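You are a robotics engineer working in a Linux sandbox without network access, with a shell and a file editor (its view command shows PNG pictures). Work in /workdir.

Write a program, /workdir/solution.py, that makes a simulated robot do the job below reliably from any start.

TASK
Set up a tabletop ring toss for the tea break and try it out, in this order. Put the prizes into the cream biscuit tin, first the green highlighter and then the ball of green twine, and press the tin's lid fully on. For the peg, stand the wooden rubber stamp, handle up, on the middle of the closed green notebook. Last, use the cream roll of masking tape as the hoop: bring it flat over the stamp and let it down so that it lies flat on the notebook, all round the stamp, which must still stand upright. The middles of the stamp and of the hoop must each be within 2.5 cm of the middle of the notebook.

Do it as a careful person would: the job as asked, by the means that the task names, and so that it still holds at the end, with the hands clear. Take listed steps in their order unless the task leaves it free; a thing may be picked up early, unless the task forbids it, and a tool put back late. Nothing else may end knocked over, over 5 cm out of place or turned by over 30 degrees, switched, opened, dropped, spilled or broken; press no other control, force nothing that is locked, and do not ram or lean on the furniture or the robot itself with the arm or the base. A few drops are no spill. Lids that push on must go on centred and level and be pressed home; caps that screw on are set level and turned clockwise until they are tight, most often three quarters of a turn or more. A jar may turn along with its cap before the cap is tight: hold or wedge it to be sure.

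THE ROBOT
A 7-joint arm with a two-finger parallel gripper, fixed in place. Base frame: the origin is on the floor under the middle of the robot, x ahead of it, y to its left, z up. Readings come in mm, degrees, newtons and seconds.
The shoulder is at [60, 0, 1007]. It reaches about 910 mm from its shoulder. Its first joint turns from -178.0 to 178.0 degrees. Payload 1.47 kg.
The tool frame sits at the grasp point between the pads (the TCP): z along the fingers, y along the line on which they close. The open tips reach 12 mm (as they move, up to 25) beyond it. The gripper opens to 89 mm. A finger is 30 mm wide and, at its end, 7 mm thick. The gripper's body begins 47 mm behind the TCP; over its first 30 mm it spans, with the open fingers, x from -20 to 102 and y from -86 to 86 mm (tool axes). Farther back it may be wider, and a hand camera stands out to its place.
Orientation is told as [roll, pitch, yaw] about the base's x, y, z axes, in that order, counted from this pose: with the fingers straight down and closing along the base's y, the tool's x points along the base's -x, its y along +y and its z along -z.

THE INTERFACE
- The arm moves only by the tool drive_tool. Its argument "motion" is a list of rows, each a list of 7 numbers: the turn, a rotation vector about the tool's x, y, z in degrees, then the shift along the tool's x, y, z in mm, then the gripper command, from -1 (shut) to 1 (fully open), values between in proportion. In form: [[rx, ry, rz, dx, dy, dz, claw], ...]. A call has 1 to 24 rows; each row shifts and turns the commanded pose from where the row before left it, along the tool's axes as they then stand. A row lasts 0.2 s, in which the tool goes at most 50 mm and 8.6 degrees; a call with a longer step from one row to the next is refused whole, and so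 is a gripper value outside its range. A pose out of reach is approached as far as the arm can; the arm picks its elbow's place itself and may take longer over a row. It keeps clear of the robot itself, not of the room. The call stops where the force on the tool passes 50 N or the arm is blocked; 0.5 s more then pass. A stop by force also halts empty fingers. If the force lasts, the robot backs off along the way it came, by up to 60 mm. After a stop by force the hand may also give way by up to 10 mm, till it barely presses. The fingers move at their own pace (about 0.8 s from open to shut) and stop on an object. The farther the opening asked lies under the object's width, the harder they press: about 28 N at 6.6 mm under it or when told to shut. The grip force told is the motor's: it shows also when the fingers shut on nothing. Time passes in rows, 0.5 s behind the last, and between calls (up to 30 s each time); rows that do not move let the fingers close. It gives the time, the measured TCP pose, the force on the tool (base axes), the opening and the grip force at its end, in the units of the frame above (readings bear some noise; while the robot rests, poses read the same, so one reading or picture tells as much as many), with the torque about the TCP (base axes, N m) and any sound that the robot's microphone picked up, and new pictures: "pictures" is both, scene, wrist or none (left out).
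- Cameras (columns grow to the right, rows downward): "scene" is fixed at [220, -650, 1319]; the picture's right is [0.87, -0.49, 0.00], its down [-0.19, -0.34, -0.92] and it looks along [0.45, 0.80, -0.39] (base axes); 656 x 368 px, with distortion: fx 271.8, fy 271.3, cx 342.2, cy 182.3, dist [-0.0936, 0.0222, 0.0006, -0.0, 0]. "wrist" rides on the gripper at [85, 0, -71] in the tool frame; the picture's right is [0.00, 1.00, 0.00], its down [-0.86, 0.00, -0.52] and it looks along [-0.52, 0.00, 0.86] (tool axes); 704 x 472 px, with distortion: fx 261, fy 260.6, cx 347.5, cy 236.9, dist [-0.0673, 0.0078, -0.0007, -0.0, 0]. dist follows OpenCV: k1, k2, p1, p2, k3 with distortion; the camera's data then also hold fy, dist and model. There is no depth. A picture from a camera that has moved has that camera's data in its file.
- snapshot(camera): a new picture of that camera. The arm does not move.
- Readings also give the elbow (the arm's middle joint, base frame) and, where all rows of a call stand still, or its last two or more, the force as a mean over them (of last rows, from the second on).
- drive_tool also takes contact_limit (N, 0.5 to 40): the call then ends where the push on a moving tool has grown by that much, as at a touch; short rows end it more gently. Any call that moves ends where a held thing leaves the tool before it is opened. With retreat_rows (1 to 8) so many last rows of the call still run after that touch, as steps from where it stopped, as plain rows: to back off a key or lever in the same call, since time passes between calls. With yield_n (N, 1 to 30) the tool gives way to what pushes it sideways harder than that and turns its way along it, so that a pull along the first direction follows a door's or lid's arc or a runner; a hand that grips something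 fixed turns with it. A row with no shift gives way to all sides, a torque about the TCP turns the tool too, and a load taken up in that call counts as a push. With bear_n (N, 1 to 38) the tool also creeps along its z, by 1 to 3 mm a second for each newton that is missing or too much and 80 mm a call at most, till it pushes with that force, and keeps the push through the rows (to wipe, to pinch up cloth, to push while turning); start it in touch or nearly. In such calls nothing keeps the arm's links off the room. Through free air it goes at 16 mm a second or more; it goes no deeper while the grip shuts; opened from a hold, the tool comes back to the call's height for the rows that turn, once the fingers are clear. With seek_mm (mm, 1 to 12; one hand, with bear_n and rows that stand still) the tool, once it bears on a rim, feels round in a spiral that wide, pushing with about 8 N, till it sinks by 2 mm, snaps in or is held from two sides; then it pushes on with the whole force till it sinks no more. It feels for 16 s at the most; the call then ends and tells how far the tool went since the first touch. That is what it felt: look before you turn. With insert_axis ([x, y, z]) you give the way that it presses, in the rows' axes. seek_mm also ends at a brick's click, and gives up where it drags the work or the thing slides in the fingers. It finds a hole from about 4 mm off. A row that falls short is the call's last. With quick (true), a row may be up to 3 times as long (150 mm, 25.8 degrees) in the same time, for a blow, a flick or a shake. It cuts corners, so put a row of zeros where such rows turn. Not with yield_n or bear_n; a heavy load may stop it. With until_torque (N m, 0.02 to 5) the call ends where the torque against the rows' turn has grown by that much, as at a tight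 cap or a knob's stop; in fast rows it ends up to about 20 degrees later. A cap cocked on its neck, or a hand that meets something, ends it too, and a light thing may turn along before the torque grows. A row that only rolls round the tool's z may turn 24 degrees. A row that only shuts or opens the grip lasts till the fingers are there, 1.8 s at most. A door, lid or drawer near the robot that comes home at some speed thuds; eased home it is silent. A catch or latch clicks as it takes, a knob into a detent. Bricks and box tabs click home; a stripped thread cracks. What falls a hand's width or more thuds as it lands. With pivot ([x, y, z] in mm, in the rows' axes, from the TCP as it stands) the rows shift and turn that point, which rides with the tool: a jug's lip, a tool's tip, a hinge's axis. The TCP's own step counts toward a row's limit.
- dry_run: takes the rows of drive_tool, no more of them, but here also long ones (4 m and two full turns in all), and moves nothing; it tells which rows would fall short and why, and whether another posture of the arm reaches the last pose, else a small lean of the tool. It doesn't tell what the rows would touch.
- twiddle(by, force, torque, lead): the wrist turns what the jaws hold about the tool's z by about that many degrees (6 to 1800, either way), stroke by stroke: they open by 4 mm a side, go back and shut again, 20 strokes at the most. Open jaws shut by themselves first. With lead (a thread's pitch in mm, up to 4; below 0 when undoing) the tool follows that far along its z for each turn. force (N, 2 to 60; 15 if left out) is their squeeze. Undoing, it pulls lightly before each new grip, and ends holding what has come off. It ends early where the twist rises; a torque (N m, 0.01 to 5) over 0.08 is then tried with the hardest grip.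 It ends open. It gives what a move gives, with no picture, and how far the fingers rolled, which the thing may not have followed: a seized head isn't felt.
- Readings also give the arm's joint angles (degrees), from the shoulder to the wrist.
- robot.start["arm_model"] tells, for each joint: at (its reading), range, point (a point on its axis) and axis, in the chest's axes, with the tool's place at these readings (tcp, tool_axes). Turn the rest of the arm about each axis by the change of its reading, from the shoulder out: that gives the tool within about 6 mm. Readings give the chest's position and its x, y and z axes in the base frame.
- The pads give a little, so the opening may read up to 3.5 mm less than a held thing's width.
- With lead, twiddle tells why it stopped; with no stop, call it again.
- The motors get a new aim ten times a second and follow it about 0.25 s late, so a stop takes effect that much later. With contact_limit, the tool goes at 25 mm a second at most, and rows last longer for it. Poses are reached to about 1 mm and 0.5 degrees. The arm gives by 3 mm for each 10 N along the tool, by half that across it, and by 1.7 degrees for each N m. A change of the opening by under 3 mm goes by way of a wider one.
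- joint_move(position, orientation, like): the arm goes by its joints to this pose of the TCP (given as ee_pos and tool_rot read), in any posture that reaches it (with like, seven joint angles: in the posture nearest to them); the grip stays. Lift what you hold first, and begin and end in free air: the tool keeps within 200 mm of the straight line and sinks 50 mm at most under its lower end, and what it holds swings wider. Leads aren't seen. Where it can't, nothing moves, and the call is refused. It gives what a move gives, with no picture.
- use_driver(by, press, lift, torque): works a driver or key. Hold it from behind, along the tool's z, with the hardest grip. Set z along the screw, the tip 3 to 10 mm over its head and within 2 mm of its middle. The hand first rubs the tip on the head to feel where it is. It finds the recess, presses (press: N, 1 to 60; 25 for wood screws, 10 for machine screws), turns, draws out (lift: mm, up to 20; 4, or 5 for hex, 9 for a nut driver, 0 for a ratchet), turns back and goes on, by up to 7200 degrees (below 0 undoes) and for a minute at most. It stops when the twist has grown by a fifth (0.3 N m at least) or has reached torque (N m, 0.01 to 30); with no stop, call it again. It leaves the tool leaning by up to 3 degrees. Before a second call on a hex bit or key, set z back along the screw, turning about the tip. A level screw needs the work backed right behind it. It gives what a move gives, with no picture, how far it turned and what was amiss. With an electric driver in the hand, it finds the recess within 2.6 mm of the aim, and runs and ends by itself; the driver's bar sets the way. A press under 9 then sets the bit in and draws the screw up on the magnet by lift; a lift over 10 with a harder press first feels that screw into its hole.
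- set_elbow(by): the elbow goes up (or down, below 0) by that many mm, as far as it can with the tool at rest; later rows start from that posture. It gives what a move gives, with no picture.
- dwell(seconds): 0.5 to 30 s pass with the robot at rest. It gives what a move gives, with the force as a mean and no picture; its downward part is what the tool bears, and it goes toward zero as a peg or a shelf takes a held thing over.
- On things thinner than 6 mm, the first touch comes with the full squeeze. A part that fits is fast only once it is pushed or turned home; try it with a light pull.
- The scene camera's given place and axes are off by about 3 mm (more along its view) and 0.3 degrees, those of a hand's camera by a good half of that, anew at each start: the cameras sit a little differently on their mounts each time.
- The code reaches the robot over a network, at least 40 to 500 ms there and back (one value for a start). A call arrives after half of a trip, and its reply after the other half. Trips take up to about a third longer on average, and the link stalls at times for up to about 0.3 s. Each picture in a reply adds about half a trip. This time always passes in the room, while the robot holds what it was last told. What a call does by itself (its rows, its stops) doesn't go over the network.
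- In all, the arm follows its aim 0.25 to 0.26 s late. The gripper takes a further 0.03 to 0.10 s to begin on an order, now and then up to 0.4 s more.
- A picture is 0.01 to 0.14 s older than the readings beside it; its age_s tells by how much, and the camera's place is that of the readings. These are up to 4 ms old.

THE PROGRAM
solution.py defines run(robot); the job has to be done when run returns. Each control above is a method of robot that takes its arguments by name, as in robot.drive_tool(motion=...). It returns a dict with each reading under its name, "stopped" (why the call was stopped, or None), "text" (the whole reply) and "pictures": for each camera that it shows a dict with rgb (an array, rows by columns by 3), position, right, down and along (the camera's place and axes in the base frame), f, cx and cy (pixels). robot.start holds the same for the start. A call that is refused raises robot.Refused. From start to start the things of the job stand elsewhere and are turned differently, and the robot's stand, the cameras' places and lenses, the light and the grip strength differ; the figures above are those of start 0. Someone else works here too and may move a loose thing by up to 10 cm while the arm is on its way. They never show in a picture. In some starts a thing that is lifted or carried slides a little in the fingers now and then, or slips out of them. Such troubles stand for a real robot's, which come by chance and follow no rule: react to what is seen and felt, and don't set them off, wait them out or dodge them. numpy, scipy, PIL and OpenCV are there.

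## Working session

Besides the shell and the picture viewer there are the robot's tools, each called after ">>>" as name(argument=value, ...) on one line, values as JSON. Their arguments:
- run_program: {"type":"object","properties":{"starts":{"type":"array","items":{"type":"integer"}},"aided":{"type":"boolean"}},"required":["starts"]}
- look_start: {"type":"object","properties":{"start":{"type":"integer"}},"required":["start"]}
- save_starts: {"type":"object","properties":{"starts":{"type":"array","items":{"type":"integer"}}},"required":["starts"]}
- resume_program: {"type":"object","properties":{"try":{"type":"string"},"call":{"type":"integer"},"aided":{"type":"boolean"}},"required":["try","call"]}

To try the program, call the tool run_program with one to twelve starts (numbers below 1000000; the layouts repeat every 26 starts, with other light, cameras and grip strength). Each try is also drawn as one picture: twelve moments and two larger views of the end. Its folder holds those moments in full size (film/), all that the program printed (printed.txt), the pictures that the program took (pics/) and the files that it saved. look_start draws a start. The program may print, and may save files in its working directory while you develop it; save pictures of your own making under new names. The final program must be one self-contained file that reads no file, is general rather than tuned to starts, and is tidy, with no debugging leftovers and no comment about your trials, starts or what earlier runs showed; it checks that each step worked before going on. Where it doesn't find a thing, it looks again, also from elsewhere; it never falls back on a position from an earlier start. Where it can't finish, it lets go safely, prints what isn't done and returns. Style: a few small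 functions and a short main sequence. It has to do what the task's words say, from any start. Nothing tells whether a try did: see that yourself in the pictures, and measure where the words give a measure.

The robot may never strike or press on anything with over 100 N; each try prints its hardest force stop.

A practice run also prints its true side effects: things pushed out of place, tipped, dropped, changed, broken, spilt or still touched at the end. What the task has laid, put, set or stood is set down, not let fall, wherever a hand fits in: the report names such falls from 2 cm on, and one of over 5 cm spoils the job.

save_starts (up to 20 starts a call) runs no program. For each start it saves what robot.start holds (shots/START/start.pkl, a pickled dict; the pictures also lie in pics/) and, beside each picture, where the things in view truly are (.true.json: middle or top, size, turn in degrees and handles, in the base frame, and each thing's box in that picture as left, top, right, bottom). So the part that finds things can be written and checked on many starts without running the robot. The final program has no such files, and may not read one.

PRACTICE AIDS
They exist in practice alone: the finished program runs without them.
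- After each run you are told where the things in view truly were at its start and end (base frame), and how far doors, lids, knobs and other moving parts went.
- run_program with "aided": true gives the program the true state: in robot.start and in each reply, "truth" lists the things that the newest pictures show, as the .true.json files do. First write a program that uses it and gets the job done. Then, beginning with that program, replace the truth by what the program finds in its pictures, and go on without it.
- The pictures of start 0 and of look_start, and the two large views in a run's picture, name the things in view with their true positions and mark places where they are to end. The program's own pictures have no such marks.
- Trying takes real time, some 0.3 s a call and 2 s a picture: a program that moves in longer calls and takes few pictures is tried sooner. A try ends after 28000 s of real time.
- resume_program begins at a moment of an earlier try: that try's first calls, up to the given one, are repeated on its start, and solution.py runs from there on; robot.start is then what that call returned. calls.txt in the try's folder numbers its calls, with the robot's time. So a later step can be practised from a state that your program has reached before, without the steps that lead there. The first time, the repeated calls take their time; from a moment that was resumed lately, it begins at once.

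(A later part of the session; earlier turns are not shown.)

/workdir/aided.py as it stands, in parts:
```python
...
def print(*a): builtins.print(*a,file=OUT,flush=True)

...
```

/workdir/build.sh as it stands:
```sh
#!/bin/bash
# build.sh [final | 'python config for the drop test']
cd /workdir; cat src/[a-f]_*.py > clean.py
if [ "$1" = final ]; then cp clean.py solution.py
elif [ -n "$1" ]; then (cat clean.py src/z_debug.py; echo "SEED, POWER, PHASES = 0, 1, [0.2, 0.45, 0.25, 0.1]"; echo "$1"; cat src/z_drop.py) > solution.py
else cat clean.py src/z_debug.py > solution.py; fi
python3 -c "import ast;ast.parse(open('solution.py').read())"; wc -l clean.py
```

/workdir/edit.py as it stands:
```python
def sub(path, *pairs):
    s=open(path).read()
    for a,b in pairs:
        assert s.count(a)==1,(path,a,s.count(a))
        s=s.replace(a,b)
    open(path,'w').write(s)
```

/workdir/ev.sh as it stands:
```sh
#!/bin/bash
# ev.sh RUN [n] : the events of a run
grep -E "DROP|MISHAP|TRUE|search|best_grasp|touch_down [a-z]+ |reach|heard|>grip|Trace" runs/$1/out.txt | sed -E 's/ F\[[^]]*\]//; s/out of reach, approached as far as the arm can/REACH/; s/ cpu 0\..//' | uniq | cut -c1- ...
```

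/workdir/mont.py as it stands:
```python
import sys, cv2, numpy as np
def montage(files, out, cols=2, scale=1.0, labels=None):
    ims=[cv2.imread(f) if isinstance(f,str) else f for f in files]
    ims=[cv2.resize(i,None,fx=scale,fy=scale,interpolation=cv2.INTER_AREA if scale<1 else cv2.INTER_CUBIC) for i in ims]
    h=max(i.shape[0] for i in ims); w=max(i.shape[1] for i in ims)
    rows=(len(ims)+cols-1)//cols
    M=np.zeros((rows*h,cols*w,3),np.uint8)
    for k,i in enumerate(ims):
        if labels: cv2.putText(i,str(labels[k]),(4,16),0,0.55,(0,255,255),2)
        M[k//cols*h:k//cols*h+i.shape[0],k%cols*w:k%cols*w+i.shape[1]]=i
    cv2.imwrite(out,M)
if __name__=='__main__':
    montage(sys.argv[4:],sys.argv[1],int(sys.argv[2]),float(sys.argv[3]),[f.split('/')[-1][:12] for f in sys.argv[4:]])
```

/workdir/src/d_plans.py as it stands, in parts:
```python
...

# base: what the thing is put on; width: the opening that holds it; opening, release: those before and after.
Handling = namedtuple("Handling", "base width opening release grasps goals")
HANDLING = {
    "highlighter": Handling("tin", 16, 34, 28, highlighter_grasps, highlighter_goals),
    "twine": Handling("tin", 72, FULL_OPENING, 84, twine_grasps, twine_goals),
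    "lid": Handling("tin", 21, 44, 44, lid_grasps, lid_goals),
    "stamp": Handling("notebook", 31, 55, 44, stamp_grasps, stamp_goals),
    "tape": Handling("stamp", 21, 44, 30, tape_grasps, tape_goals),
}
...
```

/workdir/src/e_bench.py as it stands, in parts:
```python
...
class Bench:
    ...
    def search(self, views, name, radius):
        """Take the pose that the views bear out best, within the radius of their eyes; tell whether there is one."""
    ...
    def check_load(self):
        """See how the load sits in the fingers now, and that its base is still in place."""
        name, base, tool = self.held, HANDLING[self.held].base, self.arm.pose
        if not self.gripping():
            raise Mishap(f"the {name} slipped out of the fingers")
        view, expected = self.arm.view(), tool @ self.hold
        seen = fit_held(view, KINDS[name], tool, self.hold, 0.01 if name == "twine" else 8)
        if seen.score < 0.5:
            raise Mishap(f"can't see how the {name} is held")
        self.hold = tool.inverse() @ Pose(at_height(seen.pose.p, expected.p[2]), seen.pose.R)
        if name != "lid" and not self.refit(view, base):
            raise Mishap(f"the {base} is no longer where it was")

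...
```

>>> run_program(starts=[2,5,10,14,15,23], aided=true)

```text
start 2: the program ran to its end; ended at 305 s after 172 calls; force stops 0; side effects: none; picture: runs/023_start2/film.png
truly, at the start (base frame, mm): highlighter middle [187.0, 380.0, 758.0], turned 37.0 degrees; biscuit tin middle [422.0, 476.0, 792.0], turned -38.0 degrees; ball of twine middle [273.0, 366.0, 785.0], turned 45.0 degrees; rubber stamp middle [543.0, 361.0, 789.0], turned -45.0 degrees; notebook middle [463.0, 189.0, 756.0], turned -138.0 degrees; masking tape middle [668.0, -99.0, 762.0], turned -179.0 degrees
truly, at the end (base frame, mm): biscuit tin middle [423.0, 478.0, 792.0], turned -38.0 degrees; rubber stamp middle [543.0, 361.0, 789.0], turned -45.0 degrees; notebook middle [463.0, 189.0, 756.0], turned -138.0 degrees; masking tape middle [668.0, -99.0, 762.0], turned -179.0 degrees; lid middle [423.0, 478.0, 838.0], turned -124.0 degrees; desk fan speed dial middle [675.0, 548.0, 797.0], turned to 0.0 degrees (shut 0.0, open 120.0); top green box blank left dust flap middle [350.0, 739.0, 758.0], turned to 0.0 degrees (shut 90.0, open 0.0); green box blank left dust flap middle [350.0, 739.0, 757.0], turned to 0.0 degrees (shut 90.0, open 0.0); desk fan vanes middle [695.0, 568.0, 1015.0], turned to -0.0 degrees (shut 0.0, open 180.0); desk fan middle [724.0, 598.0, 949.0], turned -45.0 degrees; top green box blank left back hook flap middle [421.0, 792.0, 758.0], turned to -0.0 degrees (shut 90.0, open 0.0); green box blank left back hook flap middle [421.0, 792.0, 757.0], turned to -0.0 degrees (shut 90.0, open 0.0); green box blank left back hook flap middle [414.0, 795.0, 754.0], turned to -0.0 degrees (shut 90.0, open 0.0); green box blank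 left back hook flap middle [414.0, 796.0, 753.0], turned to -0.0 degrees (shut 90.0, open 0.0); green box blank left back hook flap middle [415.0, 797.0, 756.0], turned to -0.0 degrees (shut 90.0, open 0.0); green box blank left back hook flap middle [415.0, 797.0, 755.0], turned to -0.0 degrees (shut 90.0, open 0.0)
truly, parts that move: desk fan speed dial turns from 0 (shut) to 120 (open) degrees: 0 at the start, 0 to 0 on the way, 0 at the end; top green box blank left dust flap turns from 90 (shut) to 0 (open) degrees: 0 at the start, 0 to 0 on the way, 0 at the end; desk fan vanes turns from 0 (shut) to 180 (open) degrees: -0 at the start, -0 to -0 on the way, -0 at the end; top green box blank tuck flap turns from 90 (shut) to 0 (open) degrees: -0.1 at the start, -0.1 to -0.1 on the way, -0.1 at the end; green box blank tuck flap turns from 90 (shut) to 0 (open) degrees: 0 at the start, 0 to 0 on the way, 0 at the end; green box blank tuck flap turns from 90 (shut) to 0 (open) degrees: -0 at the start, -0 to -0 on the way, -0 at the end; top green box blank left back hook flap turns from 90 (shut) to 0 (open) degrees: -0 at the start, -0 to -0 on the way, -0 at the end; green box blank left back hook flap turns from 90 (shut) to 0 (open) degrees: -0 at the start, -0 to -0 on the way, -0 at the end
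DROP highlighter travel 3 of 8
Mishap: dropped for the test
DROP highlighter rise 2 of 5
Mishap: dropped for the test
Mishap: the way down isn't free for the highlighter
The ring toss is set up and tried out.

start 5: the program ran to its end; ended at 258 s after 129 calls; force stops 0; side effects: none; picture: runs/023_start5/film.png
truly, at the start (base frame, mm): highlighter middle [272.0, 402.0, 758.0], turned 26.0 degrees; biscuit tin middle [431.0, 559.0, 792.0], turned -45.0 degrees; ball of twine middle [411.0, 356.0, 785.0], turned -50.0 degrees; rubber stamp middle [612.0, 358.0, 789.0], turned -45.0 degrees; notebook middle [600.0, 182.0, 756.0], turned 36.0 degrees; masking tape middle [740.0, 2.0, 762.0], turned 66.0 degrees; desk fan vanes middle [730.0, 604.0, 1015.0], turned to -0.0 degrees (shut 0.0, open 180.0)
truly, at the end (base frame, mm): biscuit tin middle [432.0, 559.0, 792.0], turned -45.0 degrees; rubber stamp middle [612.0, 358.0, 789.0], turned -45.0 degrees; notebook middle [600.0, 182.0, 756.0], turned 36.0 degrees; masking tape middle [740.0, 2.0, 762.0], turned 66.0 degrees; lid middle [432.0, 559.0, 838.0], turned 166.0 degrees; top green box blank left dust flap middle [385.0, 774.0, 758.0], turned to 0.0 degrees (shut 90.0, open 0.0); green box blank left dust flap middle [385.0, 774.0, 757.0], turned to 0.0 degrees (shut 90.0, open 0.0); top green box blank left back hook flap middle [457.0, 827.0, 758.0], turned to -0.0 degrees (shut 90.0, open 0.0); green box blank left back hook flap middle [457.0, 827.0, 757.0], turned to -0.0 degrees (shut 90.0, open 0.0); top green box blank tuck flap middle [272.0, 786.0, 758.0], turned to -0.1 degrees (shut 90.0, open 0.0); green box blank left back hook flap middle [450.0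, 830.0, 754.0], turned to -0.0 degrees (shut 90.0, open 0.0); desk fan speed dial middle [710.0, 583.0, 797.0], turned to 0.0 degrees (shut 0.0, open 120.0); green box blank left back hook flap middle [449.0, 831.0, 753.0], turned to -0.0 degrees (shut 90.0, open 0.0); green box blank left back hook flap middle [450.0, 833.0, 756.0], turned to -0.0 degrees (shut 90.0, open 0.0); green box blank left back hook flap middle [450.0, 833.0, 755.0], turned to -0.0 degrees (shut 90.0, open 0.0); green box blank left back hook flap middle [438.0, 841.0, 752.0], turned to -0.0 degrees (shut 90.0, open 0.0)
truly, parts that move: desk fan vanes turns from 0 (shut) to 180 (open) degrees: -0 at the start, -0 to -0 on the way, -0 at the end; top green box blank left dust flap turns from 90 (shut) to 0 (open) degrees: 0 at the start, 0 to 0 on the way, 0 at the end; top green box blank tuck flap turns from 90 (shut) to 0 (open) degrees: -0.1 at the start, -0.1 to -0.1 on the way, -0.1 at the end; green box blank tuck flap turns from 90 (shut) to 0 (open) degrees: -0.1 at the start, -0.1 to -0.1 on the way, -0.1 at the end; desk fan speed dial turns from 0 (shut) to 120 (open) degrees: 0 at the start, 0 to 0 on the way, 0 at the end; green box blank tuck flap turns from 90 (shut) to 0 (open) degrees: 0 at the start, 0 to 0 on the way, 0 at the end; green box blank tuck flap turns from 90 (shut) to 0 (open) degrees: 0 at the start, 0 to 0 on the way, 0 at the end; top green box blank lid turns from 90 (shut) to 0 (open) degrees: 0 at the start, 0 to 0 on the way, 0 at the end
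DROP highlighter rise 0 of 2
Mishap: dropped for the test
Mishap: the highlighter is no longer where it was
DROP highlighter rise 2 of 4
Mishap: dropped for the test
The ring toss is set up and tried out.

start 10: the program ran to its end; ended at 205 s after 123 calls; force stops 0; side effects: none; picture: runs/023_start10/film.png
truly, at the start (base frame, mm): highlighter middle [254.0, 247.0, 758.0], turned 151.0 degrees; biscuit tin middle [415.0, 499.0, 792.0], turned 60.0 degrees; ball of twine middle [185.0, 374.0, 785.0], turned 128.0 degrees; rubber stamp middle [611.0, 404.0, 789.0], turned -45.0 degrees; notebook middle [466.0, 197.0, 756.0], turned -29.0 degrees; masking tape middle [763.0, -93.0, 762.0], turned -84.0 degrees
truly, at the end (base frame, mm): biscuit tin middle [419.0, 494.0, 792.0], turned 61.0 degrees; rubber stamp middle [611.0, 404.0, 789.0], turned -45.0 degrees; notebook middle [466.0, 197.0, 756.0], turned -29.0 degrees; masking tape middle [763.0, -93.0, 762.0], turned -84.0 degrees; lid middle [419.0, 494.0, 838.0], turned -136.0 degrees; top green box blank left dust flap middle [350.0, 739.0, 758.0], turned to 0.0 degrees (shut 90.0, open 0.0); green box blank left dust flap middle [350.0, 739.0, 757.0], turned to 0.0 degrees (shut 90.0, open 0.0); desk fan vanes middle [695.0, 568.0, 1015.0], turned to -0.0 degrees (shut 0.0, open 180.0); top green box blank left back hook flap middle [422.0, 792.0, 758.0], turned to -0.0 degrees (shut 90.0, open 0.0); green box blank left back hook flap middle [422.0, 792.0, 757.0], turned to -0.0 degrees (shut 90.0, open 0.0); desk fan middle [725.0, 597.0, 949.0], turned -45.0 degrees; green box blank left back hook flap middle [415.0, 795.0, 754.0], turned to -0.0 degrees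 (shut 90.0, open 0.0); green box blank left back hook flap middle [414.0, 795.0, 753.0], turned to -0.0 degrees (shut 90.0, open 0.0); green box blank left back hook flap middle [415.0, 797.0, 756.0], turned to -0.0 degrees (shut 90.0, open 0.0); green box blank left back hook flap middle [415.0, 797.0, 755.0], turned to -0.0 degrees (shut 90.0, open 0.0); top green box blank tuck flap middle [237.0, 750.0, 758.0], turned to -0.1 degrees (shut 90.0, open 0.0)
truly, parts that move: top green box blank left dust flap turns from 90 (shut) to 0 (open) degrees: 0 at the start, 0 to 0 on the way, 0 at the end; desk fan speed dial turns from 0 (shut) to 120 (open) degrees: 0 at the start, 0 to 0 on the way, 0 at the end; desk fan vanes turns from 0 (shut) to 180 (open) degrees: -0 at the start, -0 to -0 on the way, -0 at the end; top green box blank tuck flap turns from 90 (shut) to 0 (open) degrees: -0.1 at the start, -0.1 to -0.1 on the way, -0.1 at the end; green box blank tuck flap turns from 90 (shut) to 0 (open) degrees: 0 at the start, 0 to 0 on the way, 0 at the end; green box blank tuck flap turns from 90 (shut) to 0 (open) degrees: -0 at the start, -0 to -0 on the way, -0 at the end; top green box blank left back hook flap turns from 90 (shut) to 0 (open) degrees: -0 at the start, -0 to -0 on the way, -0 at the end; green box blank left back hook flap turns from 90 (shut) to 0 (open) degrees: -0 at the start, -0 to -0 on the way, -0 at the end
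DROP highlighter travel 4 of 11
Mishap: dropped for the test
DROP highlighter travel 5 of 21
Mishap: dropped for the test
The ring toss is set up and tried out.

start 14: the program ran to its end; ended at 152 s after 97 calls; force stops 0; side effects: highlighter was dropped, not set down; highlighter was let fall 11 cm into its place; picture: runs/023_start14/film.png
truly, at the start (base frame, mm): highlighter middle [278.0, 356.0, 758.0], turned 35.0 degrees; biscuit tin middle [466.0, 523.0, 792.0], turned -45.0 degrees; ball of twine middle [332.0, 296.0, 785.0], turned -34.0 degrees; rubber stamp middle [694.0, 162.0, 789.0], turned -45.0 degrees; notebook middle [541.0, 257.0, 756.0], turned -62.0 degrees; masking tape middle [764.0, -113.0, 762.0], turned 18.0 degrees; lid middle [205.0, 573.0, 767.0], turned -45.0 degrees
truly, at the end (base frame, mm): biscuit tin middle [469.0, 525.0, 792.0], turned -45.0 degrees; rubber stamp middle [694.0, 162.0, 789.0], turned -45.0 degrees; notebook middle [541.0, 257.0, 756.0], turned -62.0 degrees; masking tape middle [764.0, -113.0, 762.0], turned 18.0 degrees; lid middle [469.0, 525.0, 838.0], turned -7.0 degrees; top green box blank left dust flap middle [421.0, 739.0, 758.0], turned to 0.0 degrees (shut 90.0, open 0.0); green box blank left dust flap middle [421.0, 739.0, 757.0], turned to 0.0 degrees (shut 90.0, open 0.0); desk fan speed dial middle [746.0, 548.0, 797.0], turned to 0.0 degrees (shut 0.0, open 120.0); top green box blank left back hook flap middle [492.0, 792.0, 758.0], turned to -0.0 degrees (shut 90.0, open 0.0); green box blank left back hook flap middle [492.0, 792.0, 757.0], turned to -0.0 degrees (shut 90.0, open 0.0); green box blank left back hook flap middle [485.0, 795.0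, 754.0], turned to -0.0 degrees (shut 90.0, open 0.0); green box blank left back hook flap middle [484.0, 796.0, 753.0], turned to -0.0 degrees (shut 90.0, open 0.0); green box blank left back hook flap middle [486.0, 797.0, 756.0], turned to -0.0 degrees (shut 90.0, open 0.0); green box blank left back hook flap middle [486.0, 797.0, 755.0], turned to -0.0 degrees (shut 90.0, open 0.0); top green box blank tuck flap middle [308.0, 750.0, 758.0], turned to -0.1 degrees (shut 90.0, open 0.0); green box blank left back hook flap middle [474.0, 805.0, 752.0], turned to -0.0 degrees (shut 90.0, open 0.0)
truly, parts that move: top green box blank left dust flap turns from 90 (shut) to 0 (open) degrees: 0 at the start, 0 to 0 on the way, 0 at the end; top green box blank tuck flap turns from 90 (shut) to 0 (open) degrees: -0.1 at the start, -0.1 to -0.1 on the way, -0.1 at the end; green box blank tuck flap turns from 90 (shut) to 0 (open) degrees: -0.1 at the start, -0.1 to -0.1 on the way, -0.1 at the end; green box blank tuck flap turns from 90 (shut) to 0 (open) degrees: 0 at the start, 0 to 0 on the way, 0 at the end; green box blank tuck flap turns from 90 (shut) to 0 (open) degrees: 0 at the start, 0 to 0 on the way, 0 at the end; green box blank tuck flap turns from 90 (shut) to 0 (open) degrees: -0 at the start, -0 to -0 on the way, -0 at the end; desk fan speed dial turns from 0 (shut) to 120 (open) degrees: 0 at the start, 0 to 0 on the way, 0 at the end; green box blank tuck flap turns from 90 (shut) to 0 (open) degrees: 0 at the start, 0 to 0 on the way, 0 at the end
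DROP highlighter travel 5 of 8
Mishap: dropped for the test
Mishap: the fingers aren't round the highlighter
The ring toss is set up and tried out.

start 15: the program ran to its end; ended at 246 s after 118 calls; force stops 0; side effects: none; picture: runs/023_start15/film.png
truly, at the start (base frame, mm): highlighter middle [196.0, 431.0, 758.0], turned -116.0 degrees; biscuit tin middle [431.0, 559.0, 792.0], turned -45.0 degrees; ball of twine middle [324.0, 342.0, 785.0], turned -153.0 degrees; rubber stamp middle [610.0, 509.0, 789.0], turned -45.0 degrees; notebook middle [444.0, 211.0, 756.0], turned -42.0 degrees; masking tape middle [621.0, 331.0, 762.0], turned -68.0 degrees; lid middle [169.0, 608.0, 767.0], turned -45.0 degrees
truly, at the end (base frame, mm): rubber stamp middle [610.0, 509.0, 789.0], turned -45.0 degrees; notebook middle [444.0, 211.0, 756.0], turned -42.0 degrees; masking tape middle [621.0, 331.0, 762.0], turned -68.0 degrees; lid middle [402.0, 608.0, 838.0], turned -69.0 degrees; top green box blank left dust flap middle [385.0, 774.0, 758.0], turned to 0.0 degrees (shut 90.0, open 0.0); top green box blank tuck flap middle [272.0, 786.0, 758.0], turned to -0.1 degrees (shut 90.0, open 0.0); green box blank tuck flap middle [265.0, 788.0, 754.0], turned to 0.0 degrees (shut 90.0, open 0.0); top green box blank left back hook flap middle [457.0, 827.0, 758.0], turned to -0.0 degrees (shut 90.0, open 0.0); green box blank left back hook flap middle [457.0, 827.0, 757.0], turned to -0.0 degrees (shut 90.0, open 0.0); green box blank tuck flap middle [265.0, 797.0, 756.0], turned to -0.0 degrees (shut 90.0, open 0.0); green box blank left back hook flap middle [450.0, 830.0, 754.0], turned to -0.0 degrees (shut 90.0, open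 0.0); green box blank left back hook flap middle [449.0, 831.0, 753.0], turned to -0.0 degrees (shut 90.0, open 0.0); green box blank left back hook flap middle [450.0, 833.0, 756.0], turned to -0.0 degrees (shut 90.0, open 0.0); green box blank left back hook flap middle [450.0, 833.0, 755.0], turned to -0.0 degrees (shut 90.0, open 0.0); top green box blank lid middle [321.0, 836.0, 758.0], turned to 0.0 degrees (shut 90.0, open 0.0); green box blank left back hook flap middle [438.0, 841.0, 752.0], turned to -0.0 degrees (shut 90.0, open 0.0)
truly, parts that move: top green box blank left dust flap turns from 90 (shut) to 0 (open) degrees: 0 at the start, 0 to 0 on the way, 0 at the end; top green box blank tuck flap turns from 90 (shut) to 0 (open) degrees: -0.1 at the start, -0.1 to -0.1 on the way, -0.1 at the end; green box blank tuck flap turns from 90 (shut) to 0 (open) degrees: 0 at the start, 0 to 0 on the way, 0 at the end; desk fan speed dial turns from 0 (shut) to 120 (open) degrees: 0 at the start, 0 to 0 on the way, 0 at the end; green box blank tuck flap turns from 90 (shut) to 0 (open) degrees: 0 at the start, 0 to 0 on the way, 0 at the end; green box blank tuck flap turns from 90 (shut) to 0 (open) degrees: -0 at the start, -0 to -0 on the way, -0 at the end; top green box blank left back hook flap turns from 90 (shut) to 0 (open) degrees: -0 at the start, -0 to -0 on the way, -0 at the end; green box blank left back hook flap turns from 90 (shut) to 0 (open) degrees: -0 at the start, -0 to -0 on the way, -0 at the end
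DROP highlighter rise 1 of 2
Mishap: dropped for the test
DROP highlighter travel 5 of 13
Mishap: dropped for the test
The ring toss is set up and tried out.

start 23: the program ran to its end; ended at 190 s after 127 calls; force stops 0; side effects: none; picture: runs/023_start23/film.png
truly, at the start (base frame, mm): highlighter middle [170.0, 366.0, 758.0], turned -126.0 degrees; biscuit tin middle [419.0, 489.0, 792.0], turned -150.0 degrees; ball of twine middle [261.0, 338.0, 785.0], turned -41.0 degrees; rubber stamp middle [762.0, 275.0, 789.0], turned -45.0 degrees; notebook middle [503.0, 250.0, 756.0], turned 140.0 degrees; masking tape middle [661.0, -81.0, 762.0], turned -165.0 degrees
truly, at the end (base frame, mm): rubber stamp middle [762.0, 275.0, 789.0], turned -45.0 degrees; notebook middle [503.0, 250.0, 756.0], turned 140.0 degrees; masking tape middle [661.0, -81.0, 762.0], turned -165.0 degrees; lid middle [419.0, 489.0, 838.0], turned -134.0 degrees; desk fan speed dial middle [675.0, 548.0, 797.0], turned to 0.0 degrees (shut 0.0, open 120.0); top green box blank left dust flap middle [350.0, 739.0, 758.0], turned to 0.0 degrees (shut 90.0, open 0.0); green box blank left dust flap middle [350.0, 739.0, 757.0], turned to 0.0 degrees (shut 90.0, open 0.0); desk fan vanes middle [695.0, 568.0, 1015.0], turned to -0.0 degrees (shut 0.0, open 180.0); desk fan middle [724.0, 598.0, 949.0], turned -45.0 degrees; top green box blank left back hook flap middle [421.0, 792.0, 758.0], turned to -0.0 degrees (shut 90.0, open 0.0); green box blank left back hook flap middle [421.0, 792.0, 757.0], turned to -0.0 degrees (shut 90.0, open 0.0); green box blank left back hook flap middle [414.0, 795.0, 754.0], turned to -0.0 degrees (shut 90.0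, open 0.0); green box blank left back hook flap middle [414.0, 796.0, 753.0], turned to -0.0 degrees (shut 90.0, open 0.0); green box blank left back hook flap middle [415.0, 797.0, 756.0], turned to -0.0 degrees (shut 90.0, open 0.0); green box blank left back hook flap middle [415.0, 797.0, 755.0], turned to -0.0 degrees (shut 90.0, open 0.0); top green box blank tuck flap middle [237.0, 750.0, 758.0], turned to -0.1 degrees (shut 90.0, open 0.0)
truly, parts that move: desk fan speed dial turns from 0 (shut) to 120 (open) degrees: 0 at the start, 0 to 0 on the way, 0 at the end; top green box blank left dust flap turns from 90 (shut) to 0 (open) degrees: 0 at the start, 0 to 0 on the way, 0 at the end; desk fan vanes turns from 0 (shut) to 180 (open) degrees: -0 at the start, -0 to -0 on the way, -0 at the end; top green box blank tuck flap turns from 90 (shut) to 0 (open) degrees: -0.1 at the start, -0.1 to -0.1 on the way, -0.1 at the end; green box blank tuck flap turns from 90 (shut) to 0 (open) degrees: 0 at the start, 0 to 0 on the way, 0 at the end; green box blank tuck flap turns from 90 (shut) to 0 (open) degrees: -0 at the start, -0 to -0 on the way, -0 at the end; top green box blank left back hook flap turns from 90 (shut) to 0 (open) degrees: -0 at the start, -0 to -0 on the way, -0 at the end; green box blank left back hook flap turns from 90 (shut) to 0 (open) degrees: -0 at the start, -0 to -0 on the way, -0 at the end
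DROP highlighter travel 1 of 11
Mishap: dropped for the test
DROP highlighter rise 1 of 2
Mishap: dropped for the test
The ring toss is set up and tried out.
```

```bash
cd /workdir && ./ev.sh 023_start15 200 150 | grep -E "DROP|MISHAP|best_grasp|search tin|touch_down" | cut -c1-100; grep -n "refit tin" runs/023_start15/out.txt | cut -c1-110 | head -30; echo; grep -B22 "way down isn't free" runs/023_start2/out.txt | cut -c1-170; ./ev.sh 023_start14 200 150 | grep -E "DROP|MISHAP|best_grasp|TRUE|touch_down" | cut -c1-100
```

```text
    search tin True [430.6 563.1 750. ] tilt 0
    search tin True [401.9 609.  750. ] tilt 0
    best_grasp highlighter cost 12.7 choice 17 cpu 1.7
DROP highlighter rise 1 of 2 [191.4, 424.5, 822.3]
MISHAP dropped for the test
    best_grasp highlighter cost 16.8 choice 18 cpu 4.6
DROP highlighter travel 5 of 13 [288.6, 506.1, 893.0]
MISHAP dropped for the test
    best_grasp highlighter cost 12.8 choice 17 cpu 1.3
    touch_down highlighter 3.5
    best_grasp twine cost 19.7 choice 88 cpu 5.2
    touch_down twine -0.1
    best_grasp lid cost 11.3 choice 9
    touch_down lid 1.8
18:      refit tin score 0.25 share 1.00 at [432.1 563.5 750. ] moved [1.6 0.4 0. ] turned 5.8 tilt 0.0
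22:      refit tin score 0.95 share 1.00 at [401.5 608.4 750. ] moved [-0.4 -0.6  0. ] turned 11.2 tilt 0.0
47:      refit tin score 0.91 share 1.00 at [401.3 609.3 750. ] moved [-0.2  0.9  0. ] turned 0.8 tilt 0.0
76:      refit tin score 0.90 share 1.00 at [401.3 609.  750. ] moved [-0.  -0.3  0. ] turned 2.7 tilt 0.0
99:      refit tin score 0.93 share 0.82 at [400.7 608.4 750. ] moved [-0.6 -0.6  0. ] turned 1.2 tilt 0.0
104:      refit tin score 0.96 share 0.70 at [401.7 608.5 750. ] moved [1.  0.1 0. ] turned 1.7 tilt 0.0
113:      refit tin score 0.95 share 1.00 at [401.4 608.5 750. ] moved [-0.3  0.   0. ] turned 11.0 tilt 0.0
135:      refit tin score 0.86 share 0.65 at [401.9 609.5 750. ] moved [0.5 1.  0. ] turned 1.4 tilt 0.0
139:      refit tin score 0.90 share 0.53 at [401.9 608.5 750. ] moved [ 0. -1.  0.] turned 5.1 tilt 0.0
148:      refit tin score 0.95 share 1.00 at [401.5 608.4 750. ] moved [-0.4 -0.1  0. ] turned 6.0 tilt 0.0

      held highlighter score 0.91 share 0.58 at [411.  443.8 777.9] moved [ 2.1 -8.5 -4.8] turned 22.8 tilt 22.9
      refit tin score 0.95 share 0.31 at [421.5 476.7 750. ] moved [0.3 0.2 0. ] turned 0.4 tilt 0.0
  t140.1 travel>go>_dropdrive n7 p[408.0, 456.4, 893.0] F[-0.6, -0.2, 0.3] w16.6 f27.5 q[53, 22, -2, 101, 6, 54, -58] e1256  
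  VIEW 25 move>place>bring>check_load>_tview
      held highlighter score 0.90 share 0.62 at [407.7 459.7 847.9] moved [ -2.2   8.9 -15.9] turned 22.9 tilt 23.3
      refit tin score 0.83 share 0.89 at [421.  476.7 750. ] moved [-0.5  0.   0. ] turned 0.3 tilt 0.0
  t142.3 come_down>go>_dropdrive n3 p[406.6, 456.9, 894.1] F[-0.3, -0.1, -1.1] w16.6 f27.9 q[64, 34, -8, 81, -9, 78, -45] e1220  
  t143.3 come_down>go>_dropdrive n1 p[406.6, 459.1, 892.8] F[0.3, -1.0, -0.2] w16.6 f27.8 q[64, 35, -8, 80, -10, 78, -45] e1214  
  t147.5 bring>come_down>_dropdrive n17 p[406.7, 458.7, 812.1] F[0.0, 0.5, -0.4] w16.6 f28.1 q[63, 40, -7, 85, -10, 68, -43] e1194  
  VIEW 26 move>place>bring>check_load>_tview
      held highlighter score 0.91 share 0.58 at [411.2 441.9 782.3] moved [ 1.8 -8.7 -1.7] turned 23.4 tilt 23.3
      refit tin score 0.95 share 0.32 at [421.8 476.9 750. ] moved [0.7 0.2 0. ] turned 0.7 tilt 0.0
  t150.2 travel>go>_dropdrive n7 p[409.1, 457.7, 896.0] F[-0.1, -0.4, -0.4] w16.6 f28.0 q[54, 22, -4, 101, 7, 55, -58] e1258  
  t151.2 travel>go>_dropdrive n1 p[409.0, 454.4, 895.4] F[0.1, -0.1, -0.1] w16.6 f27.9 q[54, 22, -4, 101, 7, 55, -58] e1262  
  VIEW 27 move>place>bring>check_load>_tview
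      held highlighter score 0.88 share 0.62 at [408.  457.8 849.8] moved [ -2.3   8.  -12.9] turned 22.9 tilt 22.8
      refit tin score 0.86 share 0.89 at [421.1 476.4 750. ] moved [-0.7 -0.5  0. ] turned 0.7 tilt 0.0
  t153.1 come_down>go>_dropdrive n3 p[406.5, 460.2, 895.5] F[-0.8, -0.5, -0.6] w16.6 f28.3 q[63, 35, -7, 80, -10, 78, -44] e1216  
  t157.3 bring>come_down>_dropdrive n17 p[406.4, 457.9, 814.8] F[0.0, 0.5, 0.3] w16.6 f28.1 q[62, 39, -6, 86, -10, 67, -43] e1200  
  VIEW 28 move>place>bring>check_load>_tview
      held highlighter score 0.97 share 0.60 at [411.3 441.2 784.4] moved [ 2.2 -7.6  1. ] turned 22.7 tilt 22.8
      refit tin score 0.93 share 0.34 at [421.9 477.5 750. ] moved [0.8 1.1 0. ] turned 0.9 tilt 0.0
MISHAP the way down isn't free for the highlighter
    best_grasp highlighter cost 32.4 choice 22 cpu 3.0
DROP highlighter travel 5 of 8 [421.2, 490.2, 893.2]
MISHAP dropped for the test
      TRUE highlighter [438.0, 547.0, 762.0] yaw -1.0 tilt 0
      TRUE highlighter [438.0, 547.0, 762.0] yaw -1.0 tilt 0
    best_grasp highlighter cost 41.4 choice 19
MISHAP the fingers aren't round the highlighter
    best_grasp twine cost 43.4 choice 83 cpu 3.9
    touch_down twine -0.1
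    best_grasp lid cost 6.9 choice 19
    touch_down lid 1.7
```

```bash
cd /workdir && grep -E "VIEW|held|best_grasp|>grip" runs/023_start2/out.txt | sed -n '/VIEW 19/,/VIEW 29/p' | cut -c1-140; python3 lv.py 023_start2 3 0.8 22 23 24 25 26 28
```

```text
  VIEW 19 stow_highlighter>move>seen_in_place>find>_tview
    best_grasp highlighter cost 23.1 choice 10 cpu 0.9
  VIEW 20 stow_highlighter>move>pick>aim_at>_tview
  VIEW 21 stow_highlighter>move>pick>aim_at>_tview
  VIEW 22 stow_highlighter>move>pick>aim_at>_tview
  t125.6 stow_highlighter>move>pick>grip>_dropdrive n1 p[289.7, 537.5, 775.8] F[0.8, 0.2, 0.4] w16.6 f27.8 q[66, 36, 1, 100, 0, 45, -55] e12
  VIEW 23 move>place>bring>check_load>_tview
      held highlighter score 0.87 share 0.65 at [410.7 453.6 843.8] moved [ -0.3   2.8 -19.1] turned 18.5 tilt 18.6
  VIEW 24 move>place>bring>check_load>_tview
      held highlighter score 0.91 share 0.58 at [411.  443.8 777.9] moved [ 2.1 -8.5 -4.8] turned 22.8 tilt 22.9
  VIEW 25 move>place>bring>check_load>_tview
      held highlighter score 0.90 share 0.62 at [407.7 459.7 847.9] moved [ -2.2   8.9 -15.9] turned 22.9 tilt 23.3
  VIEW 26 move>place>bring>check_load>_tview
      held highlighter score 0.91 share 0.58 at [411.2 441.9 782.3] moved [ 1.8 -8.7 -1.7] turned 23.4 tilt 23.3
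  VIEW 27 move>place>bring>check_load>_tview
      held highlighter score 0.88 share 0.62 at [408.  457.8 849.8] moved [ -2.3   8.  -12.9] turned 22.9 tilt 22.8
  VIEW 28 move>place>bring>check_load>_tview
      held highlighter score 0.97 share 0.60 at [411.3 441.2 784.4] moved [ 2.2 -7.6  1. ] turned 22.7 tilt 22.8
  t172.5 recover>put_back>let_go>grip>_dropdrive n1 p[193.7, 383.8, 779.3] F[-0.5, 0.7, -0.5] w27.2 f0.1 q[71, 8, 0, 145, -8, 24, 48] e1291 
  VIEW 29 stow_highlighter>move>seen_in_place>find>_tview
```

View /workdir/v/a.png

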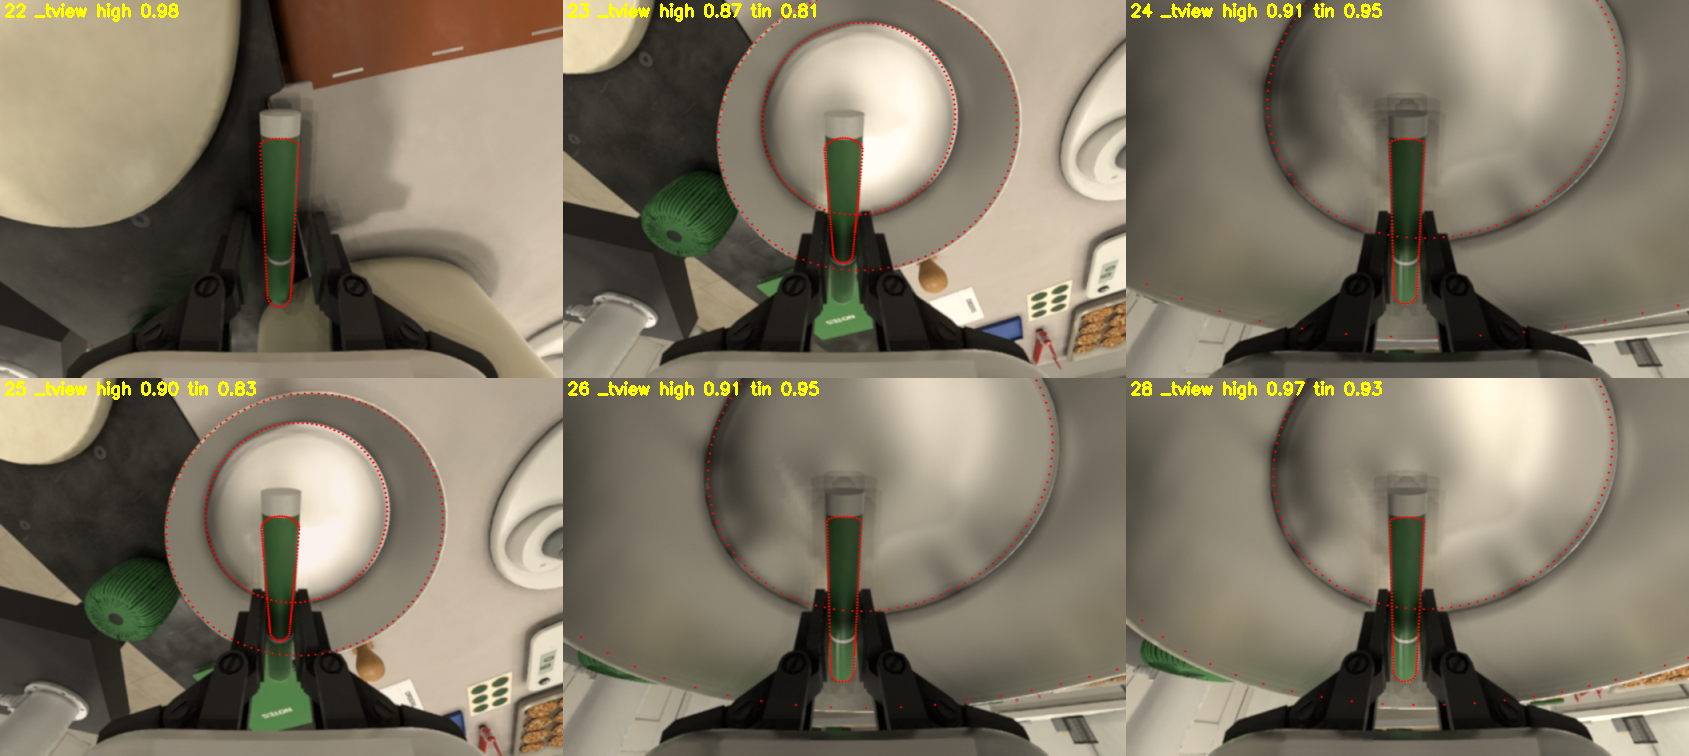

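```bash
cd /workdir && grep -h "      held " runs/01[4-9]_*/out.txt runs/02[03]_*/out.txt | awk '{n[$2]++} END{for(k in n) print k,n[k]}'; grep "      held " runs/01[4-9]_*/out.txt runs/02[03]_*/out.txt | python3 -c "
import sys,re,numpy as np
for l in sys.stdin:
    m=re.search(r'runs/(\w+)/.*held (\w+) score ([\d.]+).*moved \[(.*?)\] turned ([\d.]+)',l); mv=np.array(m[4].split(),float)
    if (float(m[5])>5 and m[2] not in ('tape','lid')) or np.linalg.norm(mv)>6 or float(m[3])<0.7: print(m[1],m[2],m[3],mv,m[5])
"
```

```text
tape 57
lid 87
highlighter 74
twine 58
stamp 85
014_start1 highlighter 0.98 [-1.1 -0.3 -6.2] 4.3
014_start10 highlighter 0.93 [ 1.6 -1.4 -9.5] 4.6
014_start10 highlighter 0.97 [  0.7  -0.1 -10.2] 4.2
014_start12 highlighter 0.97 [ 0.2 -2.  -9.6] 5.0
014_start12 highlighter 0.96 [  0.8   0.2 -10. ] 0.8
014_start20 highlighter 1.00 [ -1.7   0.6 -13.2] 3.3
014_start20 highlighter 1.00 [  0.9  -0.  -12.7] 0.4
014_start20 twine 0.82 [  0.4  -3.1 -17.2] 0.0
014_start20 twine 0.69 [-0.2  2.5  1.8] 0.0
014_start20 lid 0.90 [ 0.3 -0.4 -8. ] 0.4
014_start20 lid 0.90 [-0.7 -0.  -7.6] 0.2
014_start3 highlighter 1.00 [-0.1 -1.9 -5.9] 1.7
014_start6 highlighter 1.00 [-0.3 -1.3 -7.9] 4.9
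014_start6 highlighter 1.00 [ 0.4  0.3 -8.7] 0.6
014_start8 highlighter 1.00 [ 0.4 -1.9 -6.4] 1.0
014_start8 highlighter 1.00 [-0.2  0.4 -7.5] 0.3
015_start28 highlighter 1.00 [-0.9 -1.2 -6.8] 1.0
015_start28 highlighter 1.00 [ 0.9 -0.8 -7. ] 0.6
015_start30 highlighter 1.00 [-2.9  1.9 -5.4] 2.0
015_start37 highlighter 1.00 [-1.   0.3 -7.2] 6.1
015_start37 highlighter 1.00 [ 0.7 -0.2 -7.8] 0.3
015_start39 highlighter 0.96 [-2.8  1.4 -8.1] 7.4
015_start39 highlighter 0.99 [ 0.3  0.6 -7.7] 1.8
015_start43 highlighter 1.00 [ 0.6 -3.1 -7.3] 6.0
015_start43 highlighter 0.87 [ 1.   0.2 -7.9] 0.5
015_start44 stamp 0.83 [4.3 5.9 1.7] 4.2
015_start45 highlighter 0.98 [ 1.3 -3.7 -9.4] 4.6
015_start45 highlighter 0.99 [ 0.8  0.8 -8.4] 0.3
015_start47 highlighter 0.96 [-1.9 -0.6 -7.4] 5.3
015_start47 highlighter 0.96 [ 0.4  0.4 -7.1] 0.9
017_start16 stamp 0.98 [-0.4  1.1 -9.9] 5.8
017_start16 stamp 0.92 [ 0.9  0.2 -9. ] 0.4
017_start22 stamp 0.80 [  1.    6.1 -10.8] 4.7
017_start22 stamp 0.86 [ -1.   -1.2 -10.2] 1.7
018_start20 lid 0.90 [-0.6 -0.9 -6. ] 0.3
019_start3 tape 0.94 [-6.  -3.2  2.5] 3.9
020_start21 highlighter 0.97 [ -0.2   1.4 -11.2] 7.5
020_start21 highlighter 1.00 [  1.1  -1.2 -12.2] 2.3
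020_start8 highlighter 1.00 [ 1.  -0.8 -5.9] 1.0
020_start8 highlighter 1.00 [ 1.1 -0.8 -7.3] 1.0
023_start10 highlighter 0.96 [ 2.9  1.5 -9.7] 6.2
023_start10 highlighter 0.98 [  0.4   0.5 -11.1] 5.0
023_start15 highlighter 1.00 [-0.2 -0.3 -6.5] 0.6
023_start2 highlighter 0.87 [ -0.3   2.8 -19.1] 18.5
023_start2 highlighter 0.91 [ 2.1 -8.5 -4.8] 22.8
023_start2 highlighter 0.90 [ -2.2   8.9 -15.9] 22.9
023_start2 highlighter 0.91 [ 1.8 -8.7 -1.7] 23.4
023_start2 highlighter 0.88 [ -2.3   8.  -12.9] 22.9
023_start2 highlighter 0.97 [ 2.2 -7.6  1. ] 22.7
023_start2 highlighter 0.93 [ 0.2 -0.1 -6. ] 1.8
023_start23 highlighter 1.00 [ 0.5 -0.4 -7. ] 0.6
```

```bash
cd /workdir && python3 - <<'E'
from edit import sub
sub('src/d_plans.py',
('''# base: what the thing is put on; width: the opening that holds it; opening, release: those before and after.
Handling = namedtuple("Handling", "base width opening release grasps goals")''',
'''# base: what the thing is put on; width: the opening that holds it; opening, release: those before and after;
# swing: about how far it may turn between the pads.
Handling = namedtuple("Handling", "base width opening release swing grasps goals")'''),
('16, 34, 28, high','16, 34, 28, 2, high'),('FULL_OPENING, 84, twine','FULL_OPENING, 84, 0.01, twine'),
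('21, 44, 44, lid','21, 44, 44, 8, lid'),('31, 55, 44, stamp','31, 55, 44, 8, stamp'),('21, 44, 30, tape','21, 44, 30, 8, tape'))
sub('src/e_bench.py',('0.01 if name == "twine" else 8','HANDLING[name].swing'))
E
./build.sh 'DROPS, ONLY, PHASES, POWER, SEED = {"twine": 2, "stamp": 2}, (0, 1, 2, 3, 4), [0.15,0.75,0.1,0], 1, 3'
```

```text
1019 clean.py
```

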